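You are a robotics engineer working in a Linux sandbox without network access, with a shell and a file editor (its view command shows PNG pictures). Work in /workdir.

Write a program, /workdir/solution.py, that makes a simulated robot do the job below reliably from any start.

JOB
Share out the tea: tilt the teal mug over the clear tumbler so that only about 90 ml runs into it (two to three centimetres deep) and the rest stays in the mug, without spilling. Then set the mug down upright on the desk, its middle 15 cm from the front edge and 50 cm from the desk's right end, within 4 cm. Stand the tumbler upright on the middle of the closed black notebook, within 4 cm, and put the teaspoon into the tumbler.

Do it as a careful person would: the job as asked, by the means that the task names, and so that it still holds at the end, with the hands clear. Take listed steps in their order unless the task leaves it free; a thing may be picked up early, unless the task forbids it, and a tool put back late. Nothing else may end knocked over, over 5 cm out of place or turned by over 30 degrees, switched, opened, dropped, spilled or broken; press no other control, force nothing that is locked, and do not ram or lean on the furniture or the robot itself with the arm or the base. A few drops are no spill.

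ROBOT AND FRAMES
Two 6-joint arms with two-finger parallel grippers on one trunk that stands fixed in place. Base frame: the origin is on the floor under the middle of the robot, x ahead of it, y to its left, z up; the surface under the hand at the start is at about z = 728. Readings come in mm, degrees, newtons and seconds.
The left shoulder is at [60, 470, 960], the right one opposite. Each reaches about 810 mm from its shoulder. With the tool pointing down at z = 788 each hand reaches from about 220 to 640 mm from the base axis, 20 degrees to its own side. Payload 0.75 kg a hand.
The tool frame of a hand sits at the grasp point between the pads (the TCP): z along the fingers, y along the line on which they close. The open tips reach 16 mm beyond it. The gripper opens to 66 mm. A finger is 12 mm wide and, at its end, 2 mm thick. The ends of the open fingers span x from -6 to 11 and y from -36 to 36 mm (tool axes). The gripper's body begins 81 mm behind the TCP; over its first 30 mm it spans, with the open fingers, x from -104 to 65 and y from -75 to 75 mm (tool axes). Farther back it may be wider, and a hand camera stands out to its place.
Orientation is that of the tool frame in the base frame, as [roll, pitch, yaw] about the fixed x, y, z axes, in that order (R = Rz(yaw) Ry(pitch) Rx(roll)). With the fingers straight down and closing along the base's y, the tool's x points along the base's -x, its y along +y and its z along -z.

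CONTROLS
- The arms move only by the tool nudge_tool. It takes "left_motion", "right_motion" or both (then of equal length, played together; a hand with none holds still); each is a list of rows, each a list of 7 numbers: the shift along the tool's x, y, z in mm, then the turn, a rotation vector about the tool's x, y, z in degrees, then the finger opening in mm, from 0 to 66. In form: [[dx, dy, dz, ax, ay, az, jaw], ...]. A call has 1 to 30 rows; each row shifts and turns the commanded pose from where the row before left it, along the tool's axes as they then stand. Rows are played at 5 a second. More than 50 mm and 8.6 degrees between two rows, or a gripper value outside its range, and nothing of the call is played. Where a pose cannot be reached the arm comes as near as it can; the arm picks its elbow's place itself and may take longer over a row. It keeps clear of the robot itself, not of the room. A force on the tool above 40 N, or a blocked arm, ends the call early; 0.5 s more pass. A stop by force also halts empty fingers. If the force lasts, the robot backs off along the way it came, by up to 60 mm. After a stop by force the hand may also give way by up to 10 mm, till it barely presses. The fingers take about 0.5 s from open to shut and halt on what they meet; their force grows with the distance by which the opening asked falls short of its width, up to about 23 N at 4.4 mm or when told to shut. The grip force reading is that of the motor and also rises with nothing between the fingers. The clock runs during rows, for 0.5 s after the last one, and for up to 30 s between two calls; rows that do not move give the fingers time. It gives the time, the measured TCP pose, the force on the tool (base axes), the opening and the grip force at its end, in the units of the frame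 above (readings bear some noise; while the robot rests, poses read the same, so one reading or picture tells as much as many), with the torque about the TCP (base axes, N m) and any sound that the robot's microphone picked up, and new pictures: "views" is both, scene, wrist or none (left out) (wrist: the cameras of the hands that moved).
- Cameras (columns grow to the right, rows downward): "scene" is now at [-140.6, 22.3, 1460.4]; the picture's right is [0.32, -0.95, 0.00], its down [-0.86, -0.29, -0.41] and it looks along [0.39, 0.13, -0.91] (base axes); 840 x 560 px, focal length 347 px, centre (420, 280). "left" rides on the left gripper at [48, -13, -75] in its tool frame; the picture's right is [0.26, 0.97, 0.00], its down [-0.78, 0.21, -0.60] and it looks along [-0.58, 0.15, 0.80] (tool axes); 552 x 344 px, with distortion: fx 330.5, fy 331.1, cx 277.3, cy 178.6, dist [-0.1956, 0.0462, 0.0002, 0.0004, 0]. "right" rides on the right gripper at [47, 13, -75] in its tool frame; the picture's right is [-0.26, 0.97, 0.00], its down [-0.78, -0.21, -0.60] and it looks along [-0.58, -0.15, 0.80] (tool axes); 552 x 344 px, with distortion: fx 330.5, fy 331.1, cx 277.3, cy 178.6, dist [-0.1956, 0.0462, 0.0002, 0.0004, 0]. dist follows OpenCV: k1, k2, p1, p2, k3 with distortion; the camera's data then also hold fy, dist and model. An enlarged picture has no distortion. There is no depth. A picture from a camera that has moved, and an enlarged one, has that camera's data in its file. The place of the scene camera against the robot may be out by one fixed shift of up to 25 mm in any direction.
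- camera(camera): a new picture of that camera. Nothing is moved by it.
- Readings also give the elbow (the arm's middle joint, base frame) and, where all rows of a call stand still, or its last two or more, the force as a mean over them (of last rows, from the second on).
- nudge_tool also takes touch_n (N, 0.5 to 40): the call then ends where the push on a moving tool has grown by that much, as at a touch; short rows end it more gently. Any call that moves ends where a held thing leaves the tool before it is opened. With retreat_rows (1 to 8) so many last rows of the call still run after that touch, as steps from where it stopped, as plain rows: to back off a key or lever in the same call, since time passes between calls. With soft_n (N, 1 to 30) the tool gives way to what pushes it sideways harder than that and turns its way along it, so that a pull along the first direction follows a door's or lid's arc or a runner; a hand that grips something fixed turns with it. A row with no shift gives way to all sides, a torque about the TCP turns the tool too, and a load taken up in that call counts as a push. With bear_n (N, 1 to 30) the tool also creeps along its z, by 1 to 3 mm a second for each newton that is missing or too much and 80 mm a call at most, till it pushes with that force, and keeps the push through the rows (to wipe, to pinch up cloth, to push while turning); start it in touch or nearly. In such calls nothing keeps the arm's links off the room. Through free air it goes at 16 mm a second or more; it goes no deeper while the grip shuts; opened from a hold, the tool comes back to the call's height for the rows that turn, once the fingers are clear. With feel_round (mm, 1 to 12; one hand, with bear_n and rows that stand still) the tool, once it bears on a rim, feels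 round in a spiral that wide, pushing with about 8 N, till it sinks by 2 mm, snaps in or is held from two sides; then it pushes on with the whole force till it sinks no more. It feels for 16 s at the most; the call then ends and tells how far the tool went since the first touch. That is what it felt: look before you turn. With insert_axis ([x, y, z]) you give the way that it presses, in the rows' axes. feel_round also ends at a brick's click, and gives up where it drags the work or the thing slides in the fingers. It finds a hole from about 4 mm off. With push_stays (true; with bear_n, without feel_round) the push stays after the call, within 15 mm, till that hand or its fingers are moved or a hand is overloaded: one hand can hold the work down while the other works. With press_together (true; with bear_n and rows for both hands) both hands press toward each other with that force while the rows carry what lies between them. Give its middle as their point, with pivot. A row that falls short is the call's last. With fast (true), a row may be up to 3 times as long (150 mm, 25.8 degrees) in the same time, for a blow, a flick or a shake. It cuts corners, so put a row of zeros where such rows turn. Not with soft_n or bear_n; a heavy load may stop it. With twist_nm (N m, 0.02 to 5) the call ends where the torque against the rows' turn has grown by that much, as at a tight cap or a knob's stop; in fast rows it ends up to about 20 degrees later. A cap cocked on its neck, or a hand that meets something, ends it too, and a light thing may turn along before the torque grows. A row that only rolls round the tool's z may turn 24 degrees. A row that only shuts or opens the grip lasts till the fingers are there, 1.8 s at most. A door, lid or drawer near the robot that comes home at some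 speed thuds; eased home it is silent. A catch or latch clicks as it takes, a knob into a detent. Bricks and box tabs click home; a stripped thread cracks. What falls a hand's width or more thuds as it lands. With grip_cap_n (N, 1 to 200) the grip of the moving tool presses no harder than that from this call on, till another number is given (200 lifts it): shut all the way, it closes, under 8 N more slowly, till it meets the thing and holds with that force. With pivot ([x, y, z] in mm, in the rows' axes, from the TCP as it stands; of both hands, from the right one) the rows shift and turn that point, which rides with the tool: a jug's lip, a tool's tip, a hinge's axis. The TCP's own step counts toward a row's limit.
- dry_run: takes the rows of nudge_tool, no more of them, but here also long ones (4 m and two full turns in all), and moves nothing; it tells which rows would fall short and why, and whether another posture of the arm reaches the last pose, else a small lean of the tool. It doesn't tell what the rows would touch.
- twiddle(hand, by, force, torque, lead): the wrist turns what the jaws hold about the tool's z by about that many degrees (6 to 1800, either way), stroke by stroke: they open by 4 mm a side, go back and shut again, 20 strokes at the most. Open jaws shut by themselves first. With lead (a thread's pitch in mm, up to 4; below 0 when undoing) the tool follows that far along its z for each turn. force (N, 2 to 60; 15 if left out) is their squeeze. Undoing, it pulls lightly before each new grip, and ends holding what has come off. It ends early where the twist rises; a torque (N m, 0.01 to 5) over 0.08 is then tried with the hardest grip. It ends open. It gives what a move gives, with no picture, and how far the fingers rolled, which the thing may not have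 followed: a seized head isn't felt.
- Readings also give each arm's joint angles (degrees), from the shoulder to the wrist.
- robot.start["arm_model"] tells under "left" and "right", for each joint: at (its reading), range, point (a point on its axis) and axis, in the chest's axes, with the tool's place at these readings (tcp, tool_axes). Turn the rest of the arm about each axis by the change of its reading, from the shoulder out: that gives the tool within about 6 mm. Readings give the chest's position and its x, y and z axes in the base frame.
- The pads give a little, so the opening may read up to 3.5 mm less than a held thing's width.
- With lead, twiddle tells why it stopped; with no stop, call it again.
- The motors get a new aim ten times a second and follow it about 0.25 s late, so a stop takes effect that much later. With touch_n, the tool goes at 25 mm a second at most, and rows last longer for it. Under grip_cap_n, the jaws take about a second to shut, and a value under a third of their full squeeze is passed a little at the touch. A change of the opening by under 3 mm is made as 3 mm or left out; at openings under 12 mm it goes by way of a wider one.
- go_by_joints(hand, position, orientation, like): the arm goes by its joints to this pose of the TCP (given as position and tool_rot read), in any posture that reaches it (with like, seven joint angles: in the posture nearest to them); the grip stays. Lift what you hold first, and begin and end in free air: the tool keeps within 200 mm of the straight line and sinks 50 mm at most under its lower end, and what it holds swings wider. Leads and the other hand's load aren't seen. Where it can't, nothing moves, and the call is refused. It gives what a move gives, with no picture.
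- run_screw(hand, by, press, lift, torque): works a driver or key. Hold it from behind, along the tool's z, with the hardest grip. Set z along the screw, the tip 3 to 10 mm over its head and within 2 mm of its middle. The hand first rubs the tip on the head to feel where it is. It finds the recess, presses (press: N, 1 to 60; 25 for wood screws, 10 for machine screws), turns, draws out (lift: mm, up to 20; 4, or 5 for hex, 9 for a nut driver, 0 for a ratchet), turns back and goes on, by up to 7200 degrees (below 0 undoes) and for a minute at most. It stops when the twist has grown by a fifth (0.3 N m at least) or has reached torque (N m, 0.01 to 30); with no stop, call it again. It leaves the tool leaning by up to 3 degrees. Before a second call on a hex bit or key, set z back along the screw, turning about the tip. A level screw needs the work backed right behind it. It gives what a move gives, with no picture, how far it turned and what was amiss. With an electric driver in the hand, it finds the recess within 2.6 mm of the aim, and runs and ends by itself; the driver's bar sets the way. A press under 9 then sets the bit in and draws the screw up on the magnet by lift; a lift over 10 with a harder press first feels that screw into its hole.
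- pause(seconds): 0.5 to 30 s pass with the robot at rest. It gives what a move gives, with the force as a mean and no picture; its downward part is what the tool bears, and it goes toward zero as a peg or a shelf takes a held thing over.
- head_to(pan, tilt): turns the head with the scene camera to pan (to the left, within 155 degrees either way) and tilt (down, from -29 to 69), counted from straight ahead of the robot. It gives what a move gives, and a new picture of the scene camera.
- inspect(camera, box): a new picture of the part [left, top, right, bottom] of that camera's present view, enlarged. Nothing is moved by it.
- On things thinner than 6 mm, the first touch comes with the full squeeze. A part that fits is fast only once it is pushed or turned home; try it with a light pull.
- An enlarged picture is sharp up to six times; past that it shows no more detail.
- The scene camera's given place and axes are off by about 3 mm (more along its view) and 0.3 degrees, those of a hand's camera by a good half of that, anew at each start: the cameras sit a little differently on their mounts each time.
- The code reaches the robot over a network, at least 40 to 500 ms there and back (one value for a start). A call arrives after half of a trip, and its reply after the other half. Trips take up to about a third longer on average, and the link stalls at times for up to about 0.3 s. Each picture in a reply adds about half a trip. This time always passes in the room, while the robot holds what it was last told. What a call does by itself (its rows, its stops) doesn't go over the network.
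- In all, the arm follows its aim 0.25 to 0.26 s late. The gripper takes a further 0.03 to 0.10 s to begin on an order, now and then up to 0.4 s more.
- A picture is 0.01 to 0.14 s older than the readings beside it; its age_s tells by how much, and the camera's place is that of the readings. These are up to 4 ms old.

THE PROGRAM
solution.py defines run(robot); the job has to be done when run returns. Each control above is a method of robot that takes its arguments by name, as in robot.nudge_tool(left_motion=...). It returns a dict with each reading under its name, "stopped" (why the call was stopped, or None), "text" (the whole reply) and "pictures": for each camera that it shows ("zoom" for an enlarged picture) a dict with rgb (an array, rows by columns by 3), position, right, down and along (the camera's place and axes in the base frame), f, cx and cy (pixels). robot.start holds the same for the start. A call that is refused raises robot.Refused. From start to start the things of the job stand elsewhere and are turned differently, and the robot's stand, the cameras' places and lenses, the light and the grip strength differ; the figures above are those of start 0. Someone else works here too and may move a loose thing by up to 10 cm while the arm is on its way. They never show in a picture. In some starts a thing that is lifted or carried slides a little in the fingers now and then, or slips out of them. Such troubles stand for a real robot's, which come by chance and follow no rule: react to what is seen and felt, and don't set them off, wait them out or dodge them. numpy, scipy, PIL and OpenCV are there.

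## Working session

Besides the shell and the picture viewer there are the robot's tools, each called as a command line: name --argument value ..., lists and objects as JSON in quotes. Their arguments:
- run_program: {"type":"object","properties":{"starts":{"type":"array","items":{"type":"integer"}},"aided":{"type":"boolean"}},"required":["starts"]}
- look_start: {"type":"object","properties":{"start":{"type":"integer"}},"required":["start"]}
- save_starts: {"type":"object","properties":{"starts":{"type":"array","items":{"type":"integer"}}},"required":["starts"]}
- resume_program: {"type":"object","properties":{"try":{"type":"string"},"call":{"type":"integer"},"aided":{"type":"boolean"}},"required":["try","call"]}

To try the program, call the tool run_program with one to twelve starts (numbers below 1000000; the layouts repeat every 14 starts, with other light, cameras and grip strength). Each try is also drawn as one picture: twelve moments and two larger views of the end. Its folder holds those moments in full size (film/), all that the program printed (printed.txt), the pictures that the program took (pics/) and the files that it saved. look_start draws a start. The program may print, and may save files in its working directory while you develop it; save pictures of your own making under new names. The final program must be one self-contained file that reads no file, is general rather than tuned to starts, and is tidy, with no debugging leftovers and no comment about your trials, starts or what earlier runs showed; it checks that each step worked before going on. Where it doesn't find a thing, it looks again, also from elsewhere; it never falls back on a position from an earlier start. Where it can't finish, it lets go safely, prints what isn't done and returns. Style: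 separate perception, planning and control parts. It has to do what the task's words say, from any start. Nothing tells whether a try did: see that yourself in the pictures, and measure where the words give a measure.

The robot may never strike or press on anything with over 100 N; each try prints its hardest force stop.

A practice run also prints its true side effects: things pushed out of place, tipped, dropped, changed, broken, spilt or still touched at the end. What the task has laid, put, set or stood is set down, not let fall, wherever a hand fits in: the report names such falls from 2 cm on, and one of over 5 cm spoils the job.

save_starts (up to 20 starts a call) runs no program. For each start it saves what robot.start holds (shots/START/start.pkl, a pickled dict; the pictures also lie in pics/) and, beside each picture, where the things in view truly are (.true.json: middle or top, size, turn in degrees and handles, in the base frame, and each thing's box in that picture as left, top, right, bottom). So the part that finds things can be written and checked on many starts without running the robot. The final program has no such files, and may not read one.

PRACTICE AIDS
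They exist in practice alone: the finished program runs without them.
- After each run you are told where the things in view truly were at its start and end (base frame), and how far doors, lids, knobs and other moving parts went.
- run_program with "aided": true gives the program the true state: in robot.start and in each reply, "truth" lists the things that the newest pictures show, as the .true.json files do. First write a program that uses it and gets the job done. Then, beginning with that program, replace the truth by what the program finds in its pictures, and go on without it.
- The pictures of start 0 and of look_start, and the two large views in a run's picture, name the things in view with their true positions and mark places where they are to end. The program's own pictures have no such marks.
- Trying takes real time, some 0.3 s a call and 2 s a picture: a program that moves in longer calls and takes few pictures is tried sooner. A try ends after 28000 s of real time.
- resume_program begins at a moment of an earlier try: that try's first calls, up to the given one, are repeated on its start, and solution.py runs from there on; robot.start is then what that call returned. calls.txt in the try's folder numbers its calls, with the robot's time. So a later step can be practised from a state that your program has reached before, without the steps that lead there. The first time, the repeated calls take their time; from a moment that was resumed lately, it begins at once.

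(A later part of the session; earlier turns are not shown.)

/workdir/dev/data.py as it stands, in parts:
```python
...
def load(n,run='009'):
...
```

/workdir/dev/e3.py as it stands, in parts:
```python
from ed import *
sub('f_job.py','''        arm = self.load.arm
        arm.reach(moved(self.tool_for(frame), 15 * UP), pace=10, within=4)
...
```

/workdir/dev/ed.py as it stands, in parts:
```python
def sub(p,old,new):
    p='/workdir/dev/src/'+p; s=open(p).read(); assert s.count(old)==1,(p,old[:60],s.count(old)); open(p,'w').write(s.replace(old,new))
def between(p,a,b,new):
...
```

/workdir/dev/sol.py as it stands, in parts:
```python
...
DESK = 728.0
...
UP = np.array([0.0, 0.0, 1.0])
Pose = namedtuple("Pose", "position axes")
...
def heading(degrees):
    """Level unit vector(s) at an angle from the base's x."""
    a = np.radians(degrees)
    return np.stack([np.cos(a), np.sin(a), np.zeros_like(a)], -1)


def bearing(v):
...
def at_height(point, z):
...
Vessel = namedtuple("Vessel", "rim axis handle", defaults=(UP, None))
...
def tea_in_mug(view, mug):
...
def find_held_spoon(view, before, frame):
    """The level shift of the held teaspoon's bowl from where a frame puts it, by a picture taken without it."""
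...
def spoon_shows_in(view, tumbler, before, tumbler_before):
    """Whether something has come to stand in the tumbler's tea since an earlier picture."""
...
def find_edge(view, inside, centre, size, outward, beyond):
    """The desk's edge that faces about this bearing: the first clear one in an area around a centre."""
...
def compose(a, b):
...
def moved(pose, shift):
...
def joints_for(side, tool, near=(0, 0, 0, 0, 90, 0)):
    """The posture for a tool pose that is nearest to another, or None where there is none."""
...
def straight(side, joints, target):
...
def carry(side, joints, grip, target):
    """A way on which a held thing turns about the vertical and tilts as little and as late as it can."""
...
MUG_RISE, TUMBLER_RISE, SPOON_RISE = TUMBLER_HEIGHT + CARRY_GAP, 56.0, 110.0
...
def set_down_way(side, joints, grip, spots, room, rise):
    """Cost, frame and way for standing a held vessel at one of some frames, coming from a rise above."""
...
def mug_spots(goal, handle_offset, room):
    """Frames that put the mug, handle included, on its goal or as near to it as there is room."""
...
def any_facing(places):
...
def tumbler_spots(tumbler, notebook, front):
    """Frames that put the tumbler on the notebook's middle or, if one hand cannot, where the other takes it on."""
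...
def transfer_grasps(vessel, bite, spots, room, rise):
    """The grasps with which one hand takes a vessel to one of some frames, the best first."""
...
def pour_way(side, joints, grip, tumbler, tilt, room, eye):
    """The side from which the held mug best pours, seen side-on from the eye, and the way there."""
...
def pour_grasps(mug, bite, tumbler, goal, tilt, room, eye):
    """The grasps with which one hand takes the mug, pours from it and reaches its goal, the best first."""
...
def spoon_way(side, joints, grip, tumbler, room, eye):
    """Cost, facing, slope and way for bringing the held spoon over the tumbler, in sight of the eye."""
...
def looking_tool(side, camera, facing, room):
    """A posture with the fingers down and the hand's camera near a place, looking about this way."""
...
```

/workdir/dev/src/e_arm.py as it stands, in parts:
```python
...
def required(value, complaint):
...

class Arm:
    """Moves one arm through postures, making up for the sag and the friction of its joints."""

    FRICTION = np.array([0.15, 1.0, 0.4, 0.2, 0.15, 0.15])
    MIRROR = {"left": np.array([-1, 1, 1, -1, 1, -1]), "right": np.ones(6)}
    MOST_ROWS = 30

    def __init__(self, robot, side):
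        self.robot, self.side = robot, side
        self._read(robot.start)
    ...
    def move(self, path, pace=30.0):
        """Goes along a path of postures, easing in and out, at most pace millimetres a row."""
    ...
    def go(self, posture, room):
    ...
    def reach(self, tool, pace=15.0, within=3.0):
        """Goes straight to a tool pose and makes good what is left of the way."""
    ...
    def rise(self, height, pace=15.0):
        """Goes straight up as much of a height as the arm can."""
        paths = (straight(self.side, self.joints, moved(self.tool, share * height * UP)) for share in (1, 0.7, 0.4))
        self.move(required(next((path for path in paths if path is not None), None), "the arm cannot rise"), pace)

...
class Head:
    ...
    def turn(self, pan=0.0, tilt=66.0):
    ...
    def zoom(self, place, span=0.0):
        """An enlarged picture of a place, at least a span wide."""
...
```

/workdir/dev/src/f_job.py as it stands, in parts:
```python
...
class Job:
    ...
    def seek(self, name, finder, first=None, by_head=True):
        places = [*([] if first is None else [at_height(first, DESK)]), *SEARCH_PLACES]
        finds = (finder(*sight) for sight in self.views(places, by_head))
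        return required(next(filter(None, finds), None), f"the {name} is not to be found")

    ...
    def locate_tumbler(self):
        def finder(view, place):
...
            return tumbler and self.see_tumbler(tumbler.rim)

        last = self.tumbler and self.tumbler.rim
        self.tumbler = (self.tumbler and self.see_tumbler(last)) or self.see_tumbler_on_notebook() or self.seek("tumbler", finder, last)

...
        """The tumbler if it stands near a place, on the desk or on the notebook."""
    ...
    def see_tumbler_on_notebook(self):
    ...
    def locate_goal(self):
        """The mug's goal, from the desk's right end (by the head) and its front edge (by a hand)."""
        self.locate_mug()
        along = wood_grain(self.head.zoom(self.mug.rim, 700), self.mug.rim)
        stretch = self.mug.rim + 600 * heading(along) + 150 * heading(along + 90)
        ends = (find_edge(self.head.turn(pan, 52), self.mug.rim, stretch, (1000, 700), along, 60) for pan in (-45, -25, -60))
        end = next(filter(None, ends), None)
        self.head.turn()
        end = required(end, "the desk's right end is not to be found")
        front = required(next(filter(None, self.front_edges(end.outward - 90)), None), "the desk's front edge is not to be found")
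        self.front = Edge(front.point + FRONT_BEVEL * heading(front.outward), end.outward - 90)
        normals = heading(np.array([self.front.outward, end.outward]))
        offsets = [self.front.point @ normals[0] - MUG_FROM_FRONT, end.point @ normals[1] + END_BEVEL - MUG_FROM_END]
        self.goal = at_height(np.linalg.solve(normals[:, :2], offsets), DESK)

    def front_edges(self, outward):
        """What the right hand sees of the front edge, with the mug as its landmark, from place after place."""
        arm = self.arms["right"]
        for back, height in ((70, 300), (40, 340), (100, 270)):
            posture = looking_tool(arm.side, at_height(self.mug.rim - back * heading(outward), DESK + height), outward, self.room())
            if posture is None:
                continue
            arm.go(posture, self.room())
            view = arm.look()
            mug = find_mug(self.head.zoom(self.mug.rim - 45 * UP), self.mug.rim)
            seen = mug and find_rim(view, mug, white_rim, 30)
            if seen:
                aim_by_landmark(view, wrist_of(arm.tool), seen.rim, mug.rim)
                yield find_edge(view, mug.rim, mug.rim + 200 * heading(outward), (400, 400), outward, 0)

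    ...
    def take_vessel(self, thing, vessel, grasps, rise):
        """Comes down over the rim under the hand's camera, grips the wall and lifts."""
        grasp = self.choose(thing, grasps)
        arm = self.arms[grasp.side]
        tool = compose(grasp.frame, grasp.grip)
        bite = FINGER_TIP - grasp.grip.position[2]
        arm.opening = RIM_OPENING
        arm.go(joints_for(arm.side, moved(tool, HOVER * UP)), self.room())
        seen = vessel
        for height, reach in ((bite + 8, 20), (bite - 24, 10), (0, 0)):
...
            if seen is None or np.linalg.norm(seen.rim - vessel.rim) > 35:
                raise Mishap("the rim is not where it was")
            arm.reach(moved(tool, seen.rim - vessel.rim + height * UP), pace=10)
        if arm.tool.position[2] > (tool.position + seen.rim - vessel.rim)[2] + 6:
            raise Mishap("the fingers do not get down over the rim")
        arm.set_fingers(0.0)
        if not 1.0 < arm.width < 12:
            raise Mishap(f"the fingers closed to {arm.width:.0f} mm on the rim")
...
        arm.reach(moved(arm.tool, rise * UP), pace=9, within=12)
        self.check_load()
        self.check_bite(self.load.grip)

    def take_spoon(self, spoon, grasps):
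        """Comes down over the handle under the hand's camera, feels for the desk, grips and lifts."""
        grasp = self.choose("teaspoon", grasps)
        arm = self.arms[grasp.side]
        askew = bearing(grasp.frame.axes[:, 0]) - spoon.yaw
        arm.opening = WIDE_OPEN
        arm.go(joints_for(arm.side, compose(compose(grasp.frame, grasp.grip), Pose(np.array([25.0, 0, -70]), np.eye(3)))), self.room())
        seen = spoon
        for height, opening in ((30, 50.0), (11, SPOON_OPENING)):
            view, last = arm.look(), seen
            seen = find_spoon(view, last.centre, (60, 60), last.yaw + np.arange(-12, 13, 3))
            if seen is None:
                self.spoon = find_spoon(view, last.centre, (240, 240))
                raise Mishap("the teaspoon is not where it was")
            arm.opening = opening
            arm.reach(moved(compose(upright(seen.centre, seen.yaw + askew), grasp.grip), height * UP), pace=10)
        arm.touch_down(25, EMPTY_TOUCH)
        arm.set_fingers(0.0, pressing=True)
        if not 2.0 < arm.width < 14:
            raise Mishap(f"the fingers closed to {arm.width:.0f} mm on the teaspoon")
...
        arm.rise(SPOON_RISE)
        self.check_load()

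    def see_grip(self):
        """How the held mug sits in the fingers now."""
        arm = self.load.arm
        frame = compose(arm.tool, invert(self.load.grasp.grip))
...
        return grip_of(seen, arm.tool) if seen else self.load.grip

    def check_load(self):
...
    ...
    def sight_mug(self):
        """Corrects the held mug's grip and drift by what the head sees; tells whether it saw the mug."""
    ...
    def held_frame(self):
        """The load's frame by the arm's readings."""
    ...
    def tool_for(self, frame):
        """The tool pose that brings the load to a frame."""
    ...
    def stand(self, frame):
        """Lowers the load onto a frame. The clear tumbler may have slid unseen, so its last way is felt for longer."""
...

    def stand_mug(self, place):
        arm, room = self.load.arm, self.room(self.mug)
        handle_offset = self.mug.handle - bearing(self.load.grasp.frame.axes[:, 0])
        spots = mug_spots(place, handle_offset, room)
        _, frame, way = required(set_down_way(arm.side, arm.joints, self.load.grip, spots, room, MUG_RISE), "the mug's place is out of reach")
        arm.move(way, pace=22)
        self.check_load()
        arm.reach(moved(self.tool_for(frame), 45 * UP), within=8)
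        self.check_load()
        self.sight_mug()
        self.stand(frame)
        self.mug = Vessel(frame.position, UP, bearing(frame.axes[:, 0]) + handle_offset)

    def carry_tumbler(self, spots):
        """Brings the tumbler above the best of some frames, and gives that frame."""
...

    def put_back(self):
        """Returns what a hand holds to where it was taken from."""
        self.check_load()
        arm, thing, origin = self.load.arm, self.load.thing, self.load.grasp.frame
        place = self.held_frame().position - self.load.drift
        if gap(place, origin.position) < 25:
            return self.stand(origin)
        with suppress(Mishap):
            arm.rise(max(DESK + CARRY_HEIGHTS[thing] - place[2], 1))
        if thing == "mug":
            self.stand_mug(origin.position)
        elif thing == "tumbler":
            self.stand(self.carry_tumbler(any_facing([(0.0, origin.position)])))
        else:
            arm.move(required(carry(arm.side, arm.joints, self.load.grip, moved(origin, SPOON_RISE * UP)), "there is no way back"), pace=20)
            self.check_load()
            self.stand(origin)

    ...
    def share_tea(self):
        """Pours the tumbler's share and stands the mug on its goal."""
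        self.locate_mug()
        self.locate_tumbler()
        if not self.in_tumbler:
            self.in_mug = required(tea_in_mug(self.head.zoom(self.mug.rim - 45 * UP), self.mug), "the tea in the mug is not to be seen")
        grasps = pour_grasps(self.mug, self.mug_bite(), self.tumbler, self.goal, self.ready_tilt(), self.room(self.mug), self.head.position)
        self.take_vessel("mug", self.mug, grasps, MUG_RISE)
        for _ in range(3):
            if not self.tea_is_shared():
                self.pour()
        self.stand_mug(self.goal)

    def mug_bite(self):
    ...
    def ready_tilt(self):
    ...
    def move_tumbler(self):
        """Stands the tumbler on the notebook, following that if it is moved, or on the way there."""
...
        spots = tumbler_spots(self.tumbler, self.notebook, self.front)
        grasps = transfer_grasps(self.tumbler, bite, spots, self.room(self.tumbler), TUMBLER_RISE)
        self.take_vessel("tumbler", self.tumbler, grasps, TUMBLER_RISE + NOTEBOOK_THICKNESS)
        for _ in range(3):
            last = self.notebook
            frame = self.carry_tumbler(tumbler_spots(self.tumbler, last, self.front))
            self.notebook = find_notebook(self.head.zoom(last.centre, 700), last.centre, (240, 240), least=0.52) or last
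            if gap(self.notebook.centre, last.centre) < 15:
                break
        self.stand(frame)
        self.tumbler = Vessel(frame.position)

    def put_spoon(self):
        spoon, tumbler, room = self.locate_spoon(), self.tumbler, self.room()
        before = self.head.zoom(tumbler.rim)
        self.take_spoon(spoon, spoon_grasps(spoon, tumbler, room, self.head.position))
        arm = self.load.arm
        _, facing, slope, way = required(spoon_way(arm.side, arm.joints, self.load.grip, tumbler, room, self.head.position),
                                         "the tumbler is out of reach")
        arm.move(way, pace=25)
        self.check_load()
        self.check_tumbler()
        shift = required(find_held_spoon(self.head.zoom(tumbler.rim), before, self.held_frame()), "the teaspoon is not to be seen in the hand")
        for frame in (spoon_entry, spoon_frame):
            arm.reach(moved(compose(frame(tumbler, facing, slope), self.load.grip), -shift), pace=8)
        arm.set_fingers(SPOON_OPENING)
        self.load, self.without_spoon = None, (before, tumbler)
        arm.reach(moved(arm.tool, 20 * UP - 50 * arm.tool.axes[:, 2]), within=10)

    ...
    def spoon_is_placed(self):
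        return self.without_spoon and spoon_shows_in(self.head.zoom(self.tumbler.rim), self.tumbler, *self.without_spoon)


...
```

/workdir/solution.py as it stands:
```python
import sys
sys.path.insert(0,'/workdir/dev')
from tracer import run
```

```bash
cd /workdir/dev; python - <<'E'
from ed import *
f='f_job.py'
sub(f,'''        self.tumbler = (self.tumbler and self.see_tumbler(last)) or self.see_tumbler_on_notebook() or self.seek("tumbler", finder, last)
''','''        seen = (self.tumbler and self.see_tumbler(last)) or self.see_tumbler_on_notebook()
        self.tumbler = seen or self.seek("tumbler", finder, last)
''')
between(f,'        ends = (find_edge','        self.front = Edge','''        ends = (find_edge(self.head.turn(pan, 52), self.mug.rim, stretch, (1000, 700), along, 60)
                for pan in (-45, -25, -60))
        end = first_of(ends)
        self.head.turn()
        end = required(end, "the desk's right end is not to be found")
        front = required(first_of(self.front_edges(end.outward - 90)), "the desk's front edge is not to be found")
''')
sub(f,'required(next(filter(None, finds), None), ','required(first_of(finds), ')
sub('e_arm.py','''class Arm:
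''','''def first_of(finds):
    return next((find for find in finds if find is not None), None)


class Arm:
''')
sub('e_arm.py','''        paths = (straight(self.side, self.joints, moved(self.tool, share * height * UP)) for share in (1, 0.7, 0.4))
        self.move(required(next((path for path in paths if path is not None), None), "the arm cannot rise"), pace)''','''        paths = (straight(self.side, self.joints, moved(self.tool, share * height * UP)) for share in (1, 0.7, 0.4))
        self.move(required(first_of(paths), "the arm cannot rise"), pace)''')
sub(f,'''            posture = looking_tool(arm.side, at_height(self.mug.rim - back * heading(outward), DESK + height), outward, self.room())
''','''            camera = at_height(self.mug.rim - back * heading(outward), DESK + height)
            posture = looking_tool(arm.side, camera, outward, self.room())
''')
sub(f,'''        arm.go(joints_for(arm.side, compose(compose(grasp.frame, grasp.grip), Pose(np.array([25.0, 0, -70]), np.eye(3)))), self.room())
''','''        tool = compose(grasp.frame, grasp.grip)
        arm.go(joints_for(arm.side, moved(tool, tool.axes @ [25, 0, -70])), self.room())
''')
between(f,'    def stand_mug','    def put_back','''    def carry_over(self, spots, room, rise):
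        """Brings the held vessel above the best of some frames, and gives that frame."""
        arm = self.load.arm
        plan = set_down_way(arm.side, arm.joints, self.load.grip, spots, room, rise)
        _, frame, way = required(plan, f"the {self.load.thing}'s place is out of reach")
        arm.move(way, pace=21)
        self.check_load()
        return frame

    def stand_mug(self, place):
        room = self.room(self.mug)
        handle_offset = self.mug.handle - bearing(self.load.grasp.frame.axes[:, 0])
        frame = self.carry_over(mug_spots(place, handle_offset, room), room, MUG_RISE)
        self.load.arm.reach(moved(self.tool_for(frame), 45 * UP), within=8)
        self.check_load()
        self.sight_mug()
        self.stand(frame)
        self.mug = Vessel(frame.position, UP, bearing(frame.axes[:, 0]) + handle_offset)

''')
sub(f,'self.stand(self.carry_tumbler(any_facing([(0.0, origin.position)])))','self.stand(self.carry_over(any_facing([(0.0, origin.position)]), self.room(self.tumbler), TUMBLER_RISE))')
sub(f,'''            arm.move(required(carry(arm.side, arm.joints, self.load.grip, moved(origin, SPOON_RISE * UP)), "there is no way back"), pace=20)
''','''            way = carry(arm.side, arm.joints, self.load.grip, moved(origin, SPOON_RISE * UP))
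            arm.move(required(way, "there is no way back"), pace=20)
''')
sub(f,'''        spots = tumbler_spots(self.tumbler, self.notebook, self.front)
        grasps = transfer_grasps(self.tumbler, bite, spots, self.room(self.tumbler), TUMBLER_RISE)
''','''        spots, room = tumbler_spots(self.tumbler, self.notebook, self.front), self.room(self.tumbler)
        grasps = transfer_grasps(self.tumbler, bite, spots, room, TUMBLER_RISE)
''')
sub(f,'frame = self.carry_tumbler(tumbler_spots(self.tumbler, last, self.front))','frame = self.carry_over(tumbler_spots(self.tumbler, last, self.front), room, TUMBLER_RISE)')
sub(f,'''            self.in_mug = required(tea_in_mug(self.head.zoom(self.mug.rim - 45 * UP), self.mug), "the tea in the mug is not to be seen")
        grasps = pour_grasps(self.mug, self.mug_bite(), self.tumbler, self.goal, self.ready_tilt(), self.room(self.mug), self.head.position)
''','''            view = self.head.zoom(self.mug.rim - 45 * UP)
            self.in_mug = required(tea_in_mug(view, self.mug), "the tea in the mug is not to be seen")
        grasps = pour_grasps(self.mug, self.mug_bite(), self.tumbler, self.goal, self.ready_tilt(),
                             self.room(self.mug), self.head.position)
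''')
sub(f,'''        arm = self.load.arm
        for _ in range(3):
            tumbler = self.tumbler
            _, facing, way = required(pour_way(arm.side, arm.joints, self.load.grip, tumbler, tilt, self.room(self.mug), self.head.position),
                                      "there is no way to pour")
''','''        arm = self.load.arm
        for _ in range(3):
            tumbler, room = self.tumbler, self.room(self.mug)
            plan = pour_way(arm.side, arm.joints, self.load.grip, tumbler, tilt, room, self.head.position)
            _, facing, way = required(plan, "there is no way to pour")
''')
sub(f,'''        _, facing, slope, way = required(spoon_way(arm.side, arm.joints, self.load.grip, tumbler, room, self.head.position),
                                         "the tumbler is out of reach")
''','''        plan = spoon_way(arm.side, arm.joints, self.load.grip, tumbler, room, self.head.position)
        _, facing, slope, way = required(plan, "the tumbler is out of reach")
''')
sub(f,'''        shift = required(find_held_spoon(self.head.zoom(tumbler.rim), before, self.held_frame()), "the teaspoon is not to be seen in the hand")
''','''        view = self.head.zoom(tumbler.rim)
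        shift = required(find_held_spoon(view, before, self.held_frame()), "the teaspoon is not to be seen in the hand")
''')
sub(f,'''        return self.without_spoon and spoon_shows_in(self.head.zoom(self.tumbler.rim), self.tumbler, *self.without_spoon)
''','''        if self.without_spoon is None:
            return False
        return spoon_shows_in(self.head.zoom(self.tumbler.rim), self.tumbler, *self.without_spoon)
''')
E
python build.py; awk 'length>120{print FILENAME":"FNR": "$0}' sol.py; python - <<'E'
import ast,re,collections
s=open('/workdir/dev/sol.py').read(); t=ast.parse(s)
names=collections.Counter(re.findall(r'[A-Za-z_]\w*',s))
for n in ast.walk(t):
    if isinstance(n,(ast.FunctionDef,ast.ClassDef)) and names[n.name]<2: print('unused def',n.name)
    if isinstance(n,ast.Name) and isinstance(n.ctx,ast.Store) and names[n.id]<2: print('unused',n.id)
    if isinstance(n,ast.FunctionDef):
        used={m.id for m in ast.walk(n) if isinstance(m,ast.Name) and isinstance(m.ctx,ast.Load)}
        for m in ast.walk(n):
            if isinstance(m,ast.Name) and isinstance(m.ctx,ast.Store) and m.id not in used and m.id!='_': print('unused local',n.name,m.id)
        for a in n.args.args:
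            if a.arg not in used and a.arg not in('self','_'): print('unused arg',n.name,a.arg)
import builtins
defined={n.id for n in ast.walk(t) if isinstance(n,ast.Name) and isinstance(n.ctx,ast.Store)}|{n.name for n in ast.walk(t) if isinstance(n,(ast.FunctionDef,ast.ClassDef,ast.ExceptHandler))}|{a.arg for a in ast.walk(t) if isinstance(a,ast.arg)}|set(dir(builtins))|{a.asname or a.name for a in ast.walk(t) if isinstance(a,ast.alias)}
print('undefined',{n.id for n in ast.walk(t) if isinstance(n,ast.Name)}-defined)
E
python t6.py 0 | cut -c1-200 | sed 's/MUG.*set/set/'
```

```text
1682 lines
unused local teal_blobs r
unused def run
undefined set()
 0  d155 set 0.0 10 | TUM r f  90 l-12 e 94 1.2 e68 off57 | TUM l f  75 l  0 e 74 0.0 e70 off0 | SP l f-180 l 10 e117 in 0.0 f45 s76 e57 clr47 5s
 1  d184 set 0.0 10 | TUM r f  45 l-12 e 76 0.6 e53 off0 | SP l f-111 l 10 e115 in 0.0 f45 s76 e64 clr47 5s
 2  d192 set 0.0 10 | TUM l f 105 l  0 e 69 0.0 e66 off0 | SP l f 103 l  0 e117 in 0.0 f45 s76 e81 clr39 4s
 3  d142 set 0.0 10 | TUM r f -90 l-12 e 70 1.1 e67 off156D | TUM l f  75 l  0 e 73 0.0 e70 off0 | SP l f -56 l 10 e116 in 0.0 f45 s76 e73 clr47 5s
 4  d136 set 0.0 10 | TUM r f   0 l  0 e102 1.0 e84 off203D | TUM l f 105 l  0 e 66 0.0 e63 off0 | SP l f -27 l-10 e137 in 0.1 f45 s68 e77 clr29 4s
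 5  d174 set 0.0 10 | TUM r f   0 l-12 e 73 1.3 e64 off62 | TUM l f   0 l  0 e 80 0.0 e76 off0 | SP l f -66 l-10 e138 in 0.1 f45 s68 e78 clr29 4s
 6  d152 set 0.0 10 | TUM l f  60 l-12 e 71 0.0 e68 off0 | SP l f-107 l 10 e137 in 0.0 f45 s76 e69 clr47 3s
 7  d228 set 0.0 10 | TUM l f  75 l-12 e 66 0.1 e63 off0 | SP l f  -7 l  0 e127 in 0.0 f30 s76 e95 clr39 4s
 8  d124 set 0.0 10 | TUM r f  15 l-12 e103 1.3 e61 off54 | TUM l f  90 l  0 e 75 0.0 e71 off0 | SP l f  68 l 10 e111 in 0.0 f60 s76 e71 clr47 3s
 9  d164 set 0.1 10 | TUM r f   0 l  0 e 75 1.1 e67 off148D | TUM l f  75 l-12 e 71 0.7 e55 off0 | SP l f 135 l-20 e 46 in 0.5 f90 s60 e43 clr17 4s
10  d191 set 0.0 10 | TUM l f 165 l-12 e 60 0.0 e56 off0 | SP l f -72 l 10 e122 in 0.0 f45 s76 e72 clr47 4s
11  d175 set 0.0 10 | TUM l f 105 l  0 e 72 0.0 e68 off0 | SP l f  77 l 10 e127 in 0.0 f45 s76 e76 clr47 3s
12  d199 set 0.0 10 | TUM l f 120 l  0 e 73 0.0 e70 off0 | SP l f 129 l 20 e128 in 0.0 f30 s76 e92 clr57 3s
13  d133 set 0.0 10 | TUM l f 165 l-12 e 67 0.0 e64 off0 | SP l f-136 l 10 e120 in 0.0 f45 s76 e64 clr47 4s
```

```bash
cd /workdir/dev; grep -n "def teal_blobs" -A25 src/c_things.py; wc -l src/*.py; cat build.py; ls ../runs | tail -5
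```

```text
45:def teal_blobs(view, z):
46-    """Places at height z of the teal patches that may belong to the mug, the largest first."""
47-    r, g, b = np.moveaxis(view.rgb, -1, 0)
48-    mask = (view.teal > 0.25) & (g > 0.75 * b) & (b > 0.6 * g) & (g > 40)
49-    _, _, stats, centres = cv2.connectedComponentsWithStats(mask.astype(np.uint8))
50-    places = view.on_plane(centres[1:], z)
51-    areas = stats[1:, cv2.CC_STAT_AREA] / view.scale(places) ** 2
52-    return [places[i] for i in np.argsort(-areas) if 200 < areas[i] < 20000 and np.linalg.norm(places[i, :2]) < 1000]
53-
54-
55-def rim_places(view, image, centre, size, ridge):
56-    """Places around a centre where a rim shows, as a dark ridge or a bright edge, the best first."""
57-    margin = int(TUMBLER_RADIUS) + 5
58-    values, seen, points = view.top_view(image, centre, np.add(size, 2 * margin), 1.0)
59-    values = np.where(seen, values, np.nan)
60-    rows, columns = np.subtract(values.shape, 2 * margin)
61-
62-    def shifted(offset):
63-        row, column = margin + offset[:2].round().astype(int)
64-        return values[row:row + rows, column:column + columns]
65-
66-    score = np.zeros((rows, columns), np.float32)
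67-    for outward in heading(np.arange(0, 360, 6)):
68-        inner, middle, outer = (shifted(outward * (TUMBLER_RADIUS + d)) for d in (-3, 0, 3))
69-        response = np.minimum(inner, outer) - middle if ridge else (inner - outer) / 3
70-        score += np.nan_to_num(np.clip(response, -0.03, 0.15))
   94 src/a_head.py
  183 src/b_view.py
  377 src/c_things.py
  410 src/d_plan.py
  160 src/e_arm.py
  458 src/f_job.py
 1682 total
import glob,sys
src=''.join(open(f).read() for f in sorted(glob.glob('/workdir/dev/src/[a-z]_*.py'))).rstrip()+'\n'
open('/workdir/dev/sol.py','w').write(src)
if len(sys.argv)>1: open('/workdir/solution.py','w').write(src)
print(src.count('\n'),'lines')
022_start28
022_start31
022_start32
022_start33
022_start35
```

```bash
cd /workdir/dev; cat src/f_job.py
```

```text
# ======================================================================================
# Control: the job
# ======================================================================================

# What a hand holds, how it was taken, how it now sits in the fingers, and how far
# the arm's readings put it from where the head saw it.
Load = namedtuple("Load", "arm thing grasp grip drift")
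RIMS = {"mug": white_rim, "tumbler": glass_rim}
PARKED = np.array([12.0, -23.0, 115.0, 0.0, 88.0, 0.0])
SEARCH_PLACES = np.array([[400, -170, DESK], [430, 270, DESK], [300, -520, DESK], [620, 50, DESK]])
SEARCH_AREA = (460, 620)
FRONT_BEVEL, END_BEVEL = 13.0, 7.0  # how far the desk's edges reach beyond where its top is seen to end
WIDE_OPEN, RIM_OPENING, SPOON_OPENING = 66.0, 40.0, 32.0
EMPTY_TOUCH, LADEN_TOUCH = 10.0, 6.5  # upward forces beyond what friction gives a sinking hand, in newtons
CARRY_HEIGHTS = {"mug": 230.0, "tumbler": 160.0, "teaspoon": 200.0}
MOST_MISHAPS, MOST_SLIDE = 14, 14.0
CLINGING = 5.5  # tea above the lip that the first, short pour leaves in the mug


class Job:
    def __init__(self, robot):
        self.arms = {side: Arm(robot, side) for side in SHOULDERS}
        self.head = Head(robot)
        self.front = self.goal = self.mug = self.tumbler = self.notebook = self.load = None
        self.in_mug, self.in_tumbler = None, 0.0
        self.spoon = self.without_spoon = None
        self.tries = Counter()

    # ---- looking

    def room(self, without=None):
        return Room(self.front, [v for v in (self.mug, self.tumbler) if v is not None and v is not without])

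    def views(self, places, by_head):
        """Pictures of these places: from the head, then from a hand if the hands are free."""
        for place in places if by_head else ():
            yield self.head.zoom(place, 700), place
        for place in places if self.load is None else ():
            arm = min(self.arms.values(), key=lambda arm: gap(place, SHOULDERS[arm.side]))
            facing = bearing(place - SHOULDERS[arm.side])
            posture = looking_tool(arm.side, at_height(place - 170 * heading(facing), DESK + 360), facing, self.room())
            if posture is not None:
                arm.opening = WIDE_OPEN
                arm.go(posture, self.room())
                view = arm.look()
                arm.go(PARKED, self.room())
                yield view, place

    def seek(self, name, finder, first=None, by_head=True):
        places = [*([] if first is None else [at_height(first, DESK)]), *SEARCH_PLACES]
        finds = (finder(*sight) for sight in self.views(places, by_head))
        return required(first_of(finds), f"the {name} is not to be found")

    def locate_mug(self):
        def finder(view, _):
            for place in teal_blobs(view, DESK + 45)[:3]:
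                mug = find_mug(self.head.zoom(at_height(place, DESK + 50)), place)
                if mug:
                    return mug

        self.mug = self.seek("mug", finder, self.mug and self.mug.rim)

    def locate_tumbler(self):
        def finder(view, place):
            tumbler = find_tumbler(view, place, SEARCH_AREA, self.in_tumbler)
            return tumbler and self.see_tumbler(tumbler.rim)

        last = self.tumbler and self.tumbler.rim
        seen = (self.tumbler and self.see_tumbler(last)) or self.see_tumbler_on_notebook()
        self.tumbler = seen or self.seek("tumbler", finder, last)

    def see_tumbler(self, near, least=0.4):
        """The tumbler if it stands near a place, on the desk or on the notebook."""
        if self.notebook and gap(near, self.notebook.centre) < 100:
            return self.see_tumbler_on_notebook()
        return find_tumbler(self.head.zoom(near - 25 * UP), near, (70, 70), self.in_tumbler, least)

    def see_tumbler_on_notebook(self):
        return self.notebook and find_tumbler_on(self.head.zoom(self.notebook.centre + 50 * UP), self.notebook)

    def locate_notebook(self):
        self.notebook = self.seek("notebook", lambda view, place: find_notebook(view, place, SEARCH_AREA),
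                                  self.notebook.centre if self.notebook else SEARCH_PLACES[:2].mean(0))

    def locate_spoon(self):
        """Where a hand has just seen the teaspoon, or else a fresh search; every third one leaves the head out."""
        seen, self.spoon = self.spoon, None
        self.tries["search"] += seen is None
        return seen or self.seek("teaspoon", lambda view, place: find_spoon(view, place, SEARCH_AREA), SEARCH_PLACES[1],
                                 by_head=self.tries["search"] % 3 > 0)

    def locate_goal(self):
        """The mug's goal, from the desk's right end (by the head) and its front edge (by a hand)."""
        self.locate_mug()
        along = wood_grain(self.head.zoom(self.mug.rim, 700), self.mug.rim)
        stretch = self.mug.rim + 600 * heading(along) + 150 * heading(along + 90)
        ends = (find_edge(self.head.turn(pan, 52), self.mug.rim, stretch, (1000, 700), along, 60)
                for pan in (-45, -25, -60))
        end = first_of(ends)
        self.head.turn()
        end = required(end, "the desk's right end is not to be found")
        front = required(first_of(self.front_edges(end.outward - 90)), "the desk's front edge is not to be found")
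        self.front = Edge(front.point + FRONT_BEVEL * heading(front.outward), end.outward - 90)
        normals = heading(np.array([self.front.outward, end.outward]))
        offsets = [self.front.point @ normals[0] - MUG_FROM_FRONT, end.point @ normals[1] + END_BEVEL - MUG_FROM_END]
        self.goal = at_height(np.linalg.solve(normals[:, :2], offsets), DESK)

    def front_edges(self, outward):
        """What the right hand sees of the front edge, with the mug as its landmark, from place after place."""
        arm = self.arms["right"]
        for back, height in ((70, 300), (40, 340), (100, 270)):
            camera = at_height(self.mug.rim - back * heading(outward), DESK + height)
            posture = looking_tool(arm.side, camera, outward, self.room())
            if posture is None:
                continue
            arm.go(posture, self.room())
            view = arm.look()
            mug = find_mug(self.head.zoom(self.mug.rim - 45 * UP), self.mug.rim)
            seen = mug and find_rim(view, mug, white_rim, 30)
            if seen:
                aim_by_landmark(view, wrist_of(arm.tool), seen.rim, mug.rim)
                yield find_edge(view, mug.rim, mug.rim + 200 * heading(outward), (400, 400), outward, 0)

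    # ---- taking and leaving things

    def park(self):
        for arm in self.arms.values():
            if np.abs(arm.joints - PARKED).max() > 5:
                if arm.tool.position[2] < DESK + 170:
                    arm.rise(DESK + 190 - arm.tool.position[2])
                arm.go(PARKED, self.room())

    def choose(self, thing, grasps):
        """The best grasp; after every two tries at a thing, the next one."""
        if not grasps:
            raise Mishap(f"no hand can move the {thing} as it needs to")
        self.tries[thing] += 1
        return grasps[(self.tries[thing] - 1) // 2 % len(grasps)]

    def take_vessel(self, thing, vessel, grasps, rise):
        """Comes down over the rim under the hand's camera, grips the wall and lifts."""
        grasp = self.choose(thing, grasps)
        arm = self.arms[grasp.side]
        tool = compose(grasp.frame, grasp.grip)
        bite = FINGER_TIP - grasp.grip.position[2]
        arm.opening = RIM_OPENING
        arm.go(joints_for(arm.side, moved(tool, HOVER * UP)), self.room())
        seen = vessel
        for height, reach in ((bite + 8, 20), (bite - 24, 10), (0, 0)):
            seen = find_rim(arm.look(), seen, RIMS[thing], reach)
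            if seen is None or np.linalg.norm(seen.rim - vessel.rim) > 35:
                raise Mishap("the rim is not where it was")
            arm.reach(moved(tool, seen.rim - vessel.rim + height * UP), pace=10)
        if arm.tool.position[2] > (tool.position + seen.rim - vessel.rim)[2] + 6:
            raise Mishap("the fingers do not get down over the rim")
        arm.set_fingers(0.0)
        if not 1.0 < arm.width < 12:
            raise Mishap(f"the fingers closed to {arm.width:.0f} mm on the rim")
        self.load = Load(arm, thing, grasp, grasp.grip, seen.rim - vessel.rim)
        arm.reach(moved(arm.tool, rise * UP), pace=9, within=12)
        self.check_load()
        self.check_bite(self.load.grip)

    def take_spoon(self, spoon, grasps):
        """Comes down over the handle under the hand's camera, feels for the desk, grips and lifts."""
        grasp = self.choose("teaspoon", grasps)
        arm = self.arms[grasp.side]
        askew = bearing(grasp.frame.axes[:, 0]) - spoon.yaw
        arm.opening = WIDE_OPEN
        tool = compose(grasp.frame, grasp.grip)
        arm.go(joints_for(arm.side, moved(tool, tool.axes @ [25, 0, -70])), self.room())
        seen = spoon
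        for height, opening in ((30, 50.0), (11, SPOON_OPENING)):
            view, last = arm.look(), seen
            seen = find_spoon(view, last.centre, (60, 60), last.yaw + np.arange(-12, 13, 3))
            if seen is None:
                self.spoon = find_spoon(view, last.centre, (240, 240))
                raise Mishap("the teaspoon is not where it was")
            arm.opening = opening
            arm.reach(moved(compose(upright(seen.centre, seen.yaw + askew), grasp.grip), height * UP), pace=10)
        arm.touch_down(25, EMPTY_TOUCH)
        arm.set_fingers(0.0, pressing=True)
        if not 2.0 < arm.width < 14:
            raise Mishap(f"the fingers closed to {arm.width:.0f} mm on the teaspoon")
        self.load = Load(arm, "teaspoon", grasp, grasp.grip, seen.centre - spoon.centre)
        arm.rise(SPOON_RISE)
        self.check_load()

    def see_grip(self):
        """How the held mug sits in the fingers now."""
        arm = self.load.arm
        frame = compose(arm.tool, invert(self.load.grasp.grip))
        seen = find_gripped_mug(arm.look(), Vessel(frame.position, frame.axes[:, 2]), arm.tool)
        return grip_of(seen, arm.tool) if seen else self.load.grip

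    def check_load(self):
        """Makes sure that the thing is still held, and notes how the mug sits in the fingers."""
        if self.load.arm.width < 1.0:
            raise Mishap("what the hand held has slipped out")
        if self.load.thing == "mug":
            self.load = self.load._replace(grip=self.see_grip())

    def sight_mug(self):
        """Corrects the held mug's grip and drift by what the head sees; tells whether it saw the mug."""
        arm, frame = self.load.arm, self.held_frame()
        guess = Vessel(frame.position - self.load.drift, frame.axes[:, 2])
        view = self.head.zoom(guess.rim - 45 * guess.axis)
        view.block_black()
        seen = find_held_mug(view, guess)
        if seen is None:
            return False
        twist = turn_onto(guess.axis, seen.axis)
        pivot = (wrist_of(arm.tool) + arm.tool.position) / 2
        frame = Pose(pivot + twist @ (frame.position - pivot), twist @ frame.axes)
        self.load = self.load._replace(grip=compose(invert(frame), arm.tool), drift=frame.position - seen.rim)
        return True

    def held_frame(self):
        """The load's frame by the arm's readings."""
        return compose(self.load.arm.tool, invert(self.load.grip))

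    def tool_for(self, frame):
        """The tool pose that brings the load to a frame."""
        return moved(compose(frame, self.load.grip), self.load.drift)

    def stand(self, frame):
        """Lowers the load onto a frame. The clear tumbler may have slid unseen, so its last way is felt for longer."""
        height = DEEPEST_BITE if self.load.thing == "tumbler" else 15
        self.load.arm.reach(moved(self.tool_for(frame), height * UP), pace=10, within=4)
        self.lower(height + 30)

    def lower(self, most):
        """Goes down until the load bears, lets go and rises."""
        arm = self.load.arm
        touch, opening = (LADEN_TOUCH, RIM_OPENING) if self.load.thing in RIMS else (EMPTY_TOUCH, SPOON_OPENING)
        arm.touch_down(most, touch)
        arm.set_fingers(opening)
        self.load = None
        arm.rise(HOVER)

    def carry_over(self, spots, room, rise):
        """Brings the held vessel above the best of some frames, and gives that frame."""
        arm = self.load.arm
        plan = set_down_way(arm.side, arm.joints, self.load.grip, spots, room, rise)
        _, frame, way = required(plan, f"the {self.load.thing}'s place is out of reach")
        arm.move(way, pace=21)
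        self.check_load()
        return frame

    def stand_mug(self, place):
        room = self.room(self.mug)
        handle_offset = self.mug.handle - bearing(self.load.grasp.frame.axes[:, 0])
        frame = self.carry_over(mug_spots(place, handle_offset, room), room, MUG_RISE)
        self.load.arm.reach(moved(self.tool_for(frame), 45 * UP), within=8)
        self.check_load()
        self.sight_mug()
        self.stand(frame)
        self.mug = Vessel(frame.position, UP, bearing(frame.axes[:, 0]) + handle_offset)

    def put_back(self):
        """Returns what a hand holds to where it was taken from."""
        self.check_load()
        arm, thing, origin = self.load.arm, self.load.thing, self.load.grasp.frame
        place = self.held_frame().position - self.load.drift
        if gap(place, origin.position) < 25:
            return self.stand(origin)
        with suppress(Mishap):
            arm.rise(max(DESK + CARRY_HEIGHTS[thing] - place[2], 1))
        if thing == "mug":
            self.stand_mug(origin.position)
        elif thing == "tumbler":
            self.stand(self.carry_over(any_facing([(0.0, origin.position)]), self.room(self.tumbler), TUMBLER_RISE))
        else:
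            way = carry(arm.side, arm.joints, self.load.grip, moved(origin, SPOON_RISE * UP))
            arm.move(required(way, "there is no way back"), pace=20)
            self.check_load()
            self.stand(origin)

    def recover(self):
        """Leaves the hands empty, open and out of the way."""
        if self.load and self.load.arm.width >= 1.0:
            self.put_back()
        self.load = None
        for arm in self.arms.values():
            if arm.opening < SPOON_OPENING:
                arm.set_fingers(SPOON_OPENING)
        self.park()

    def give_up(self):
        """Ends with empty hands: what cannot be put back is lowered where it is."""
        with suppress(Mishap):
            self.recover()
        if self.load:
            with suppress(Mishap):
                self.lower(250)

    # ---- the steps

    def survey(self):
        self.head.turn()
        self.locate_goal()

    def share_tea(self):
        """Pours the tumbler's share and stands the mug on its goal."""
        self.locate_mug()
        self.locate_tumbler()
        if not self.in_tumbler:
            view = self.head.zoom(self.mug.rim - 45 * UP)
            self.in_mug = required(tea_in_mug(view, self.mug), "the tea in the mug is not to be seen")
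        grasps = pour_grasps(self.mug, self.mug_bite(), self.tumbler, self.goal, self.ready_tilt(),
                             self.room(self.mug), self.head.position)
        self.take_vessel("mug", self.mug, grasps, MUG_RISE)
        for _ in range(3):
            if not self.tea_is_shared():
                self.pour()
        self.stand_mug(self.goal)

    def mug_bite(self):
        return dry_bite(MUG_DEPTH - self.in_mug / MUG_SECTION)

    def ready_tilt(self):
        return min(tilt_holding(self.in_mug) - 20, 45)

    def pour(self):
        """Brings the mug's lip over the tumbler, tilts it as far as the rest allows, and measures the share."""
        arm, total = self.load.arm, self.in_mug + self.in_tumbler
        ready, start = self.ready_tilt(), tilt_holding(self.in_mug) - 9
        facing = self.bring_mug_over(ready)
        for rise in (15, 0, 0, 0, 0):
            if not self.sight_mug() or np.linalg.norm(self.load.drift) > 32:
                raise Mishap("the mug is not to be seen where the hand should have it")
            target = moved(self.tool_for(pour_frame(self.tumbler, facing, start)), rise * UP)
            if not rise and np.linalg.norm(target.position - arm.tool.position) < 3:
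                break
            arm.reach(target, pace=8, within=2)
        self.check_tumbler()
        self.check_bite(self.see_grip())
        end = min(tilt_holding(total - SHARE - (0 if self.in_tumbler else CLINGING)), 88)
        tools = [self.tool_for(pour_frame(self.tumbler, facing, tilt)) for tilt in pour_tilts(start, end)]
        postures = required(track(arm.side, tools, arm.joints), "there is no way to pour")[1:]
        self.in_mug, self.in_tumbler = total - SHARE, SHARE
        with suppress(Stall):
            arm.follow(postures)
        arm.reach(self.tool_for(ready_frame(self.tumbler, facing, ready)), pace=10, within=10)
        self.check_load()
        self.in_tumbler = tea_in_tumbler(self.head.zoom(self.tumbler.rim - 25 * UP), self.tumbler) or SHARE
        self.in_mug = total - self.in_tumbler
        print(f"The tumbler holds {self.in_tumbler:.0f} ml.")

    def bring_mug_over(self, tilt):
        """Carries the mug over the tumbler, following it if it is moved; gives the side that it pours from."""
        arm = self.load.arm
        for _ in range(3):
            tumbler, room = self.tumbler, self.room(self.mug)
            plan = pour_way(arm.side, arm.joints, self.load.grip, tumbler, tilt, room, self.head.position)
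            _, facing, way = required(plan, "there is no way to pour")
            arm.move(way, pace=22)
            self.check_load()
            self.check_bite(self.load.grip)
            self.locate_tumbler()
            if gap(self.tumbler.rim, tumbler.rim) < 15:
                return facing
        raise Mishap("the tumbler does not stay in its place")

    def move_mug(self):
        self.locate_tumbler()
        room = self.room(self.mug)
        grasps = transfer_grasps(self.mug, self.mug_bite(), mug_spots(self.goal, 90, room), room, MUG_RISE)
        self.take_vessel("mug", self.mug, grasps, MUG_RISE)
        self.stand_mug(self.goal)

    def move_tumbler(self):
        """Stands the tumbler on the notebook, following that if it is moved, or on the way there."""
        bite = dry_bite(TUMBLER_DEPTH - self.in_tumbler / TUMBLER_SECTION)
        spots, room = tumbler_spots(self.tumbler, self.notebook, self.front), self.room(self.tumbler)
        grasps = transfer_grasps(self.tumbler, bite, spots, room, TUMBLER_RISE)
        self.take_vessel("tumbler", self.tumbler, grasps, TUMBLER_RISE + NOTEBOOK_THICKNESS)
        for _ in range(3):
            last = self.notebook
            frame = self.carry_over(tumbler_spots(self.tumbler, last, self.front), room, TUMBLER_RISE)
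            self.notebook = find_notebook(self.head.zoom(last.centre, 700), last.centre, (240, 240), least=0.52) or last
            if gap(self.notebook.centre, last.centre) < 15:
                break
        self.stand(frame)
        self.tumbler = Vessel(frame.position)

    def put_spoon(self):
        spoon, tumbler, room = self.locate_spoon(), self.tumbler, self.room()
        before = self.head.zoom(tumbler.rim)
        self.take_spoon(spoon, spoon_grasps(spoon, tumbler, room, self.head.position))
        arm = self.load.arm
        plan = spoon_way(arm.side, arm.joints, self.load.grip, tumbler, room, self.head.position)
        _, facing, slope, way = required(plan, "the tumbler is out of reach")
        arm.move(way, pace=25)
        self.check_load()
        self.check_tumbler()
        view = self.head.zoom(tumbler.rim)
        shift = required(find_held_spoon(view, before, self.held_frame()), "the teaspoon is not to be seen in the hand")
        for frame in (spoon_entry, spoon_frame):
            arm.reach(moved(compose(frame(tumbler, facing, slope), self.load.grip), -shift), pace=8)
        arm.set_fingers(SPOON_OPENING)
        self.load, self.without_spoon = None, (before, tumbler)
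        arm.reach(moved(arm.tool, 20 * UP - 50 * arm.tool.axes[:, 2]), within=10)

    # ---- checks

    def check_bite(self, grip):
        if grip.position[2] > self.load.grasp.grip.position[2] + MOST_SLIDE:
            raise Mishap("the rim has slid too far in the fingers")

    def check_tumbler(self):
        """Makes sure that the tumbler, partly hidden by what hangs over it, is still in its place."""
        seen = self.see_tumbler(self.tumbler.rim, least=0.3)
        if seen is None or gap(seen.rim, self.tumbler.rim) > 8:
            raise Mishap("the tumbler is not where it was")

    def tea_is_shared(self):
        return self.in_tumbler > SHARE - 13

    def mug_is_placed(self):
        """Whether the mug is on its goal, or as near as the tumbler lets it come."""
        self.locate_mug()
        middle = self.mug.rim + (HANDLE_REACH - MUG_RADIUS) / 4 * heading(self.mug.handle)
        return gap(middle, self.goal) < (20 if gap(self.tumbler.rim, self.goal) > 130 else 90)

    def tumbler_is_placed(self):
        self.locate_notebook()
        self.locate_tumbler()
        return gap(self.tumbler.rim, self.notebook.centre) < 27

    def spoon_is_placed(self):
        if self.without_spoon is None:
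            return False
        return spoon_shows_in(self.head.zoom(self.tumbler.rim), self.tumbler, *self.without_spoon)


def run(robot):
    job = Job(robot)
    steps = [("finding the mug's place", lambda: job.goal is not None, job.survey),
             ("sharing the tea", job.tea_is_shared, job.share_tea),
             ("setting down the mug", job.mug_is_placed, job.move_mug),
             ("standing the tumbler on the notebook", job.tumbler_is_placed, job.move_tumbler),
             ("putting the teaspoon into the tumbler", job.spoon_is_placed, job.put_spoon)]
    reached = 0
    for _ in range(len(steps) + MOST_MISHAPS):
        try:
            job.recover()
            for reached, (_, is_done, step) in enumerate(steps):
                if not is_done():
                    step()
                    break
            else:
                print("The job is done.")
                return
        except (Mishap, robot.Refused) as mishap:
            print(f"While {steps[reached][0]}: {mishap}.")
    job.give_up()
    print("Not done:", ", ".join(name for name, _, _ in steps[reached:]))
```

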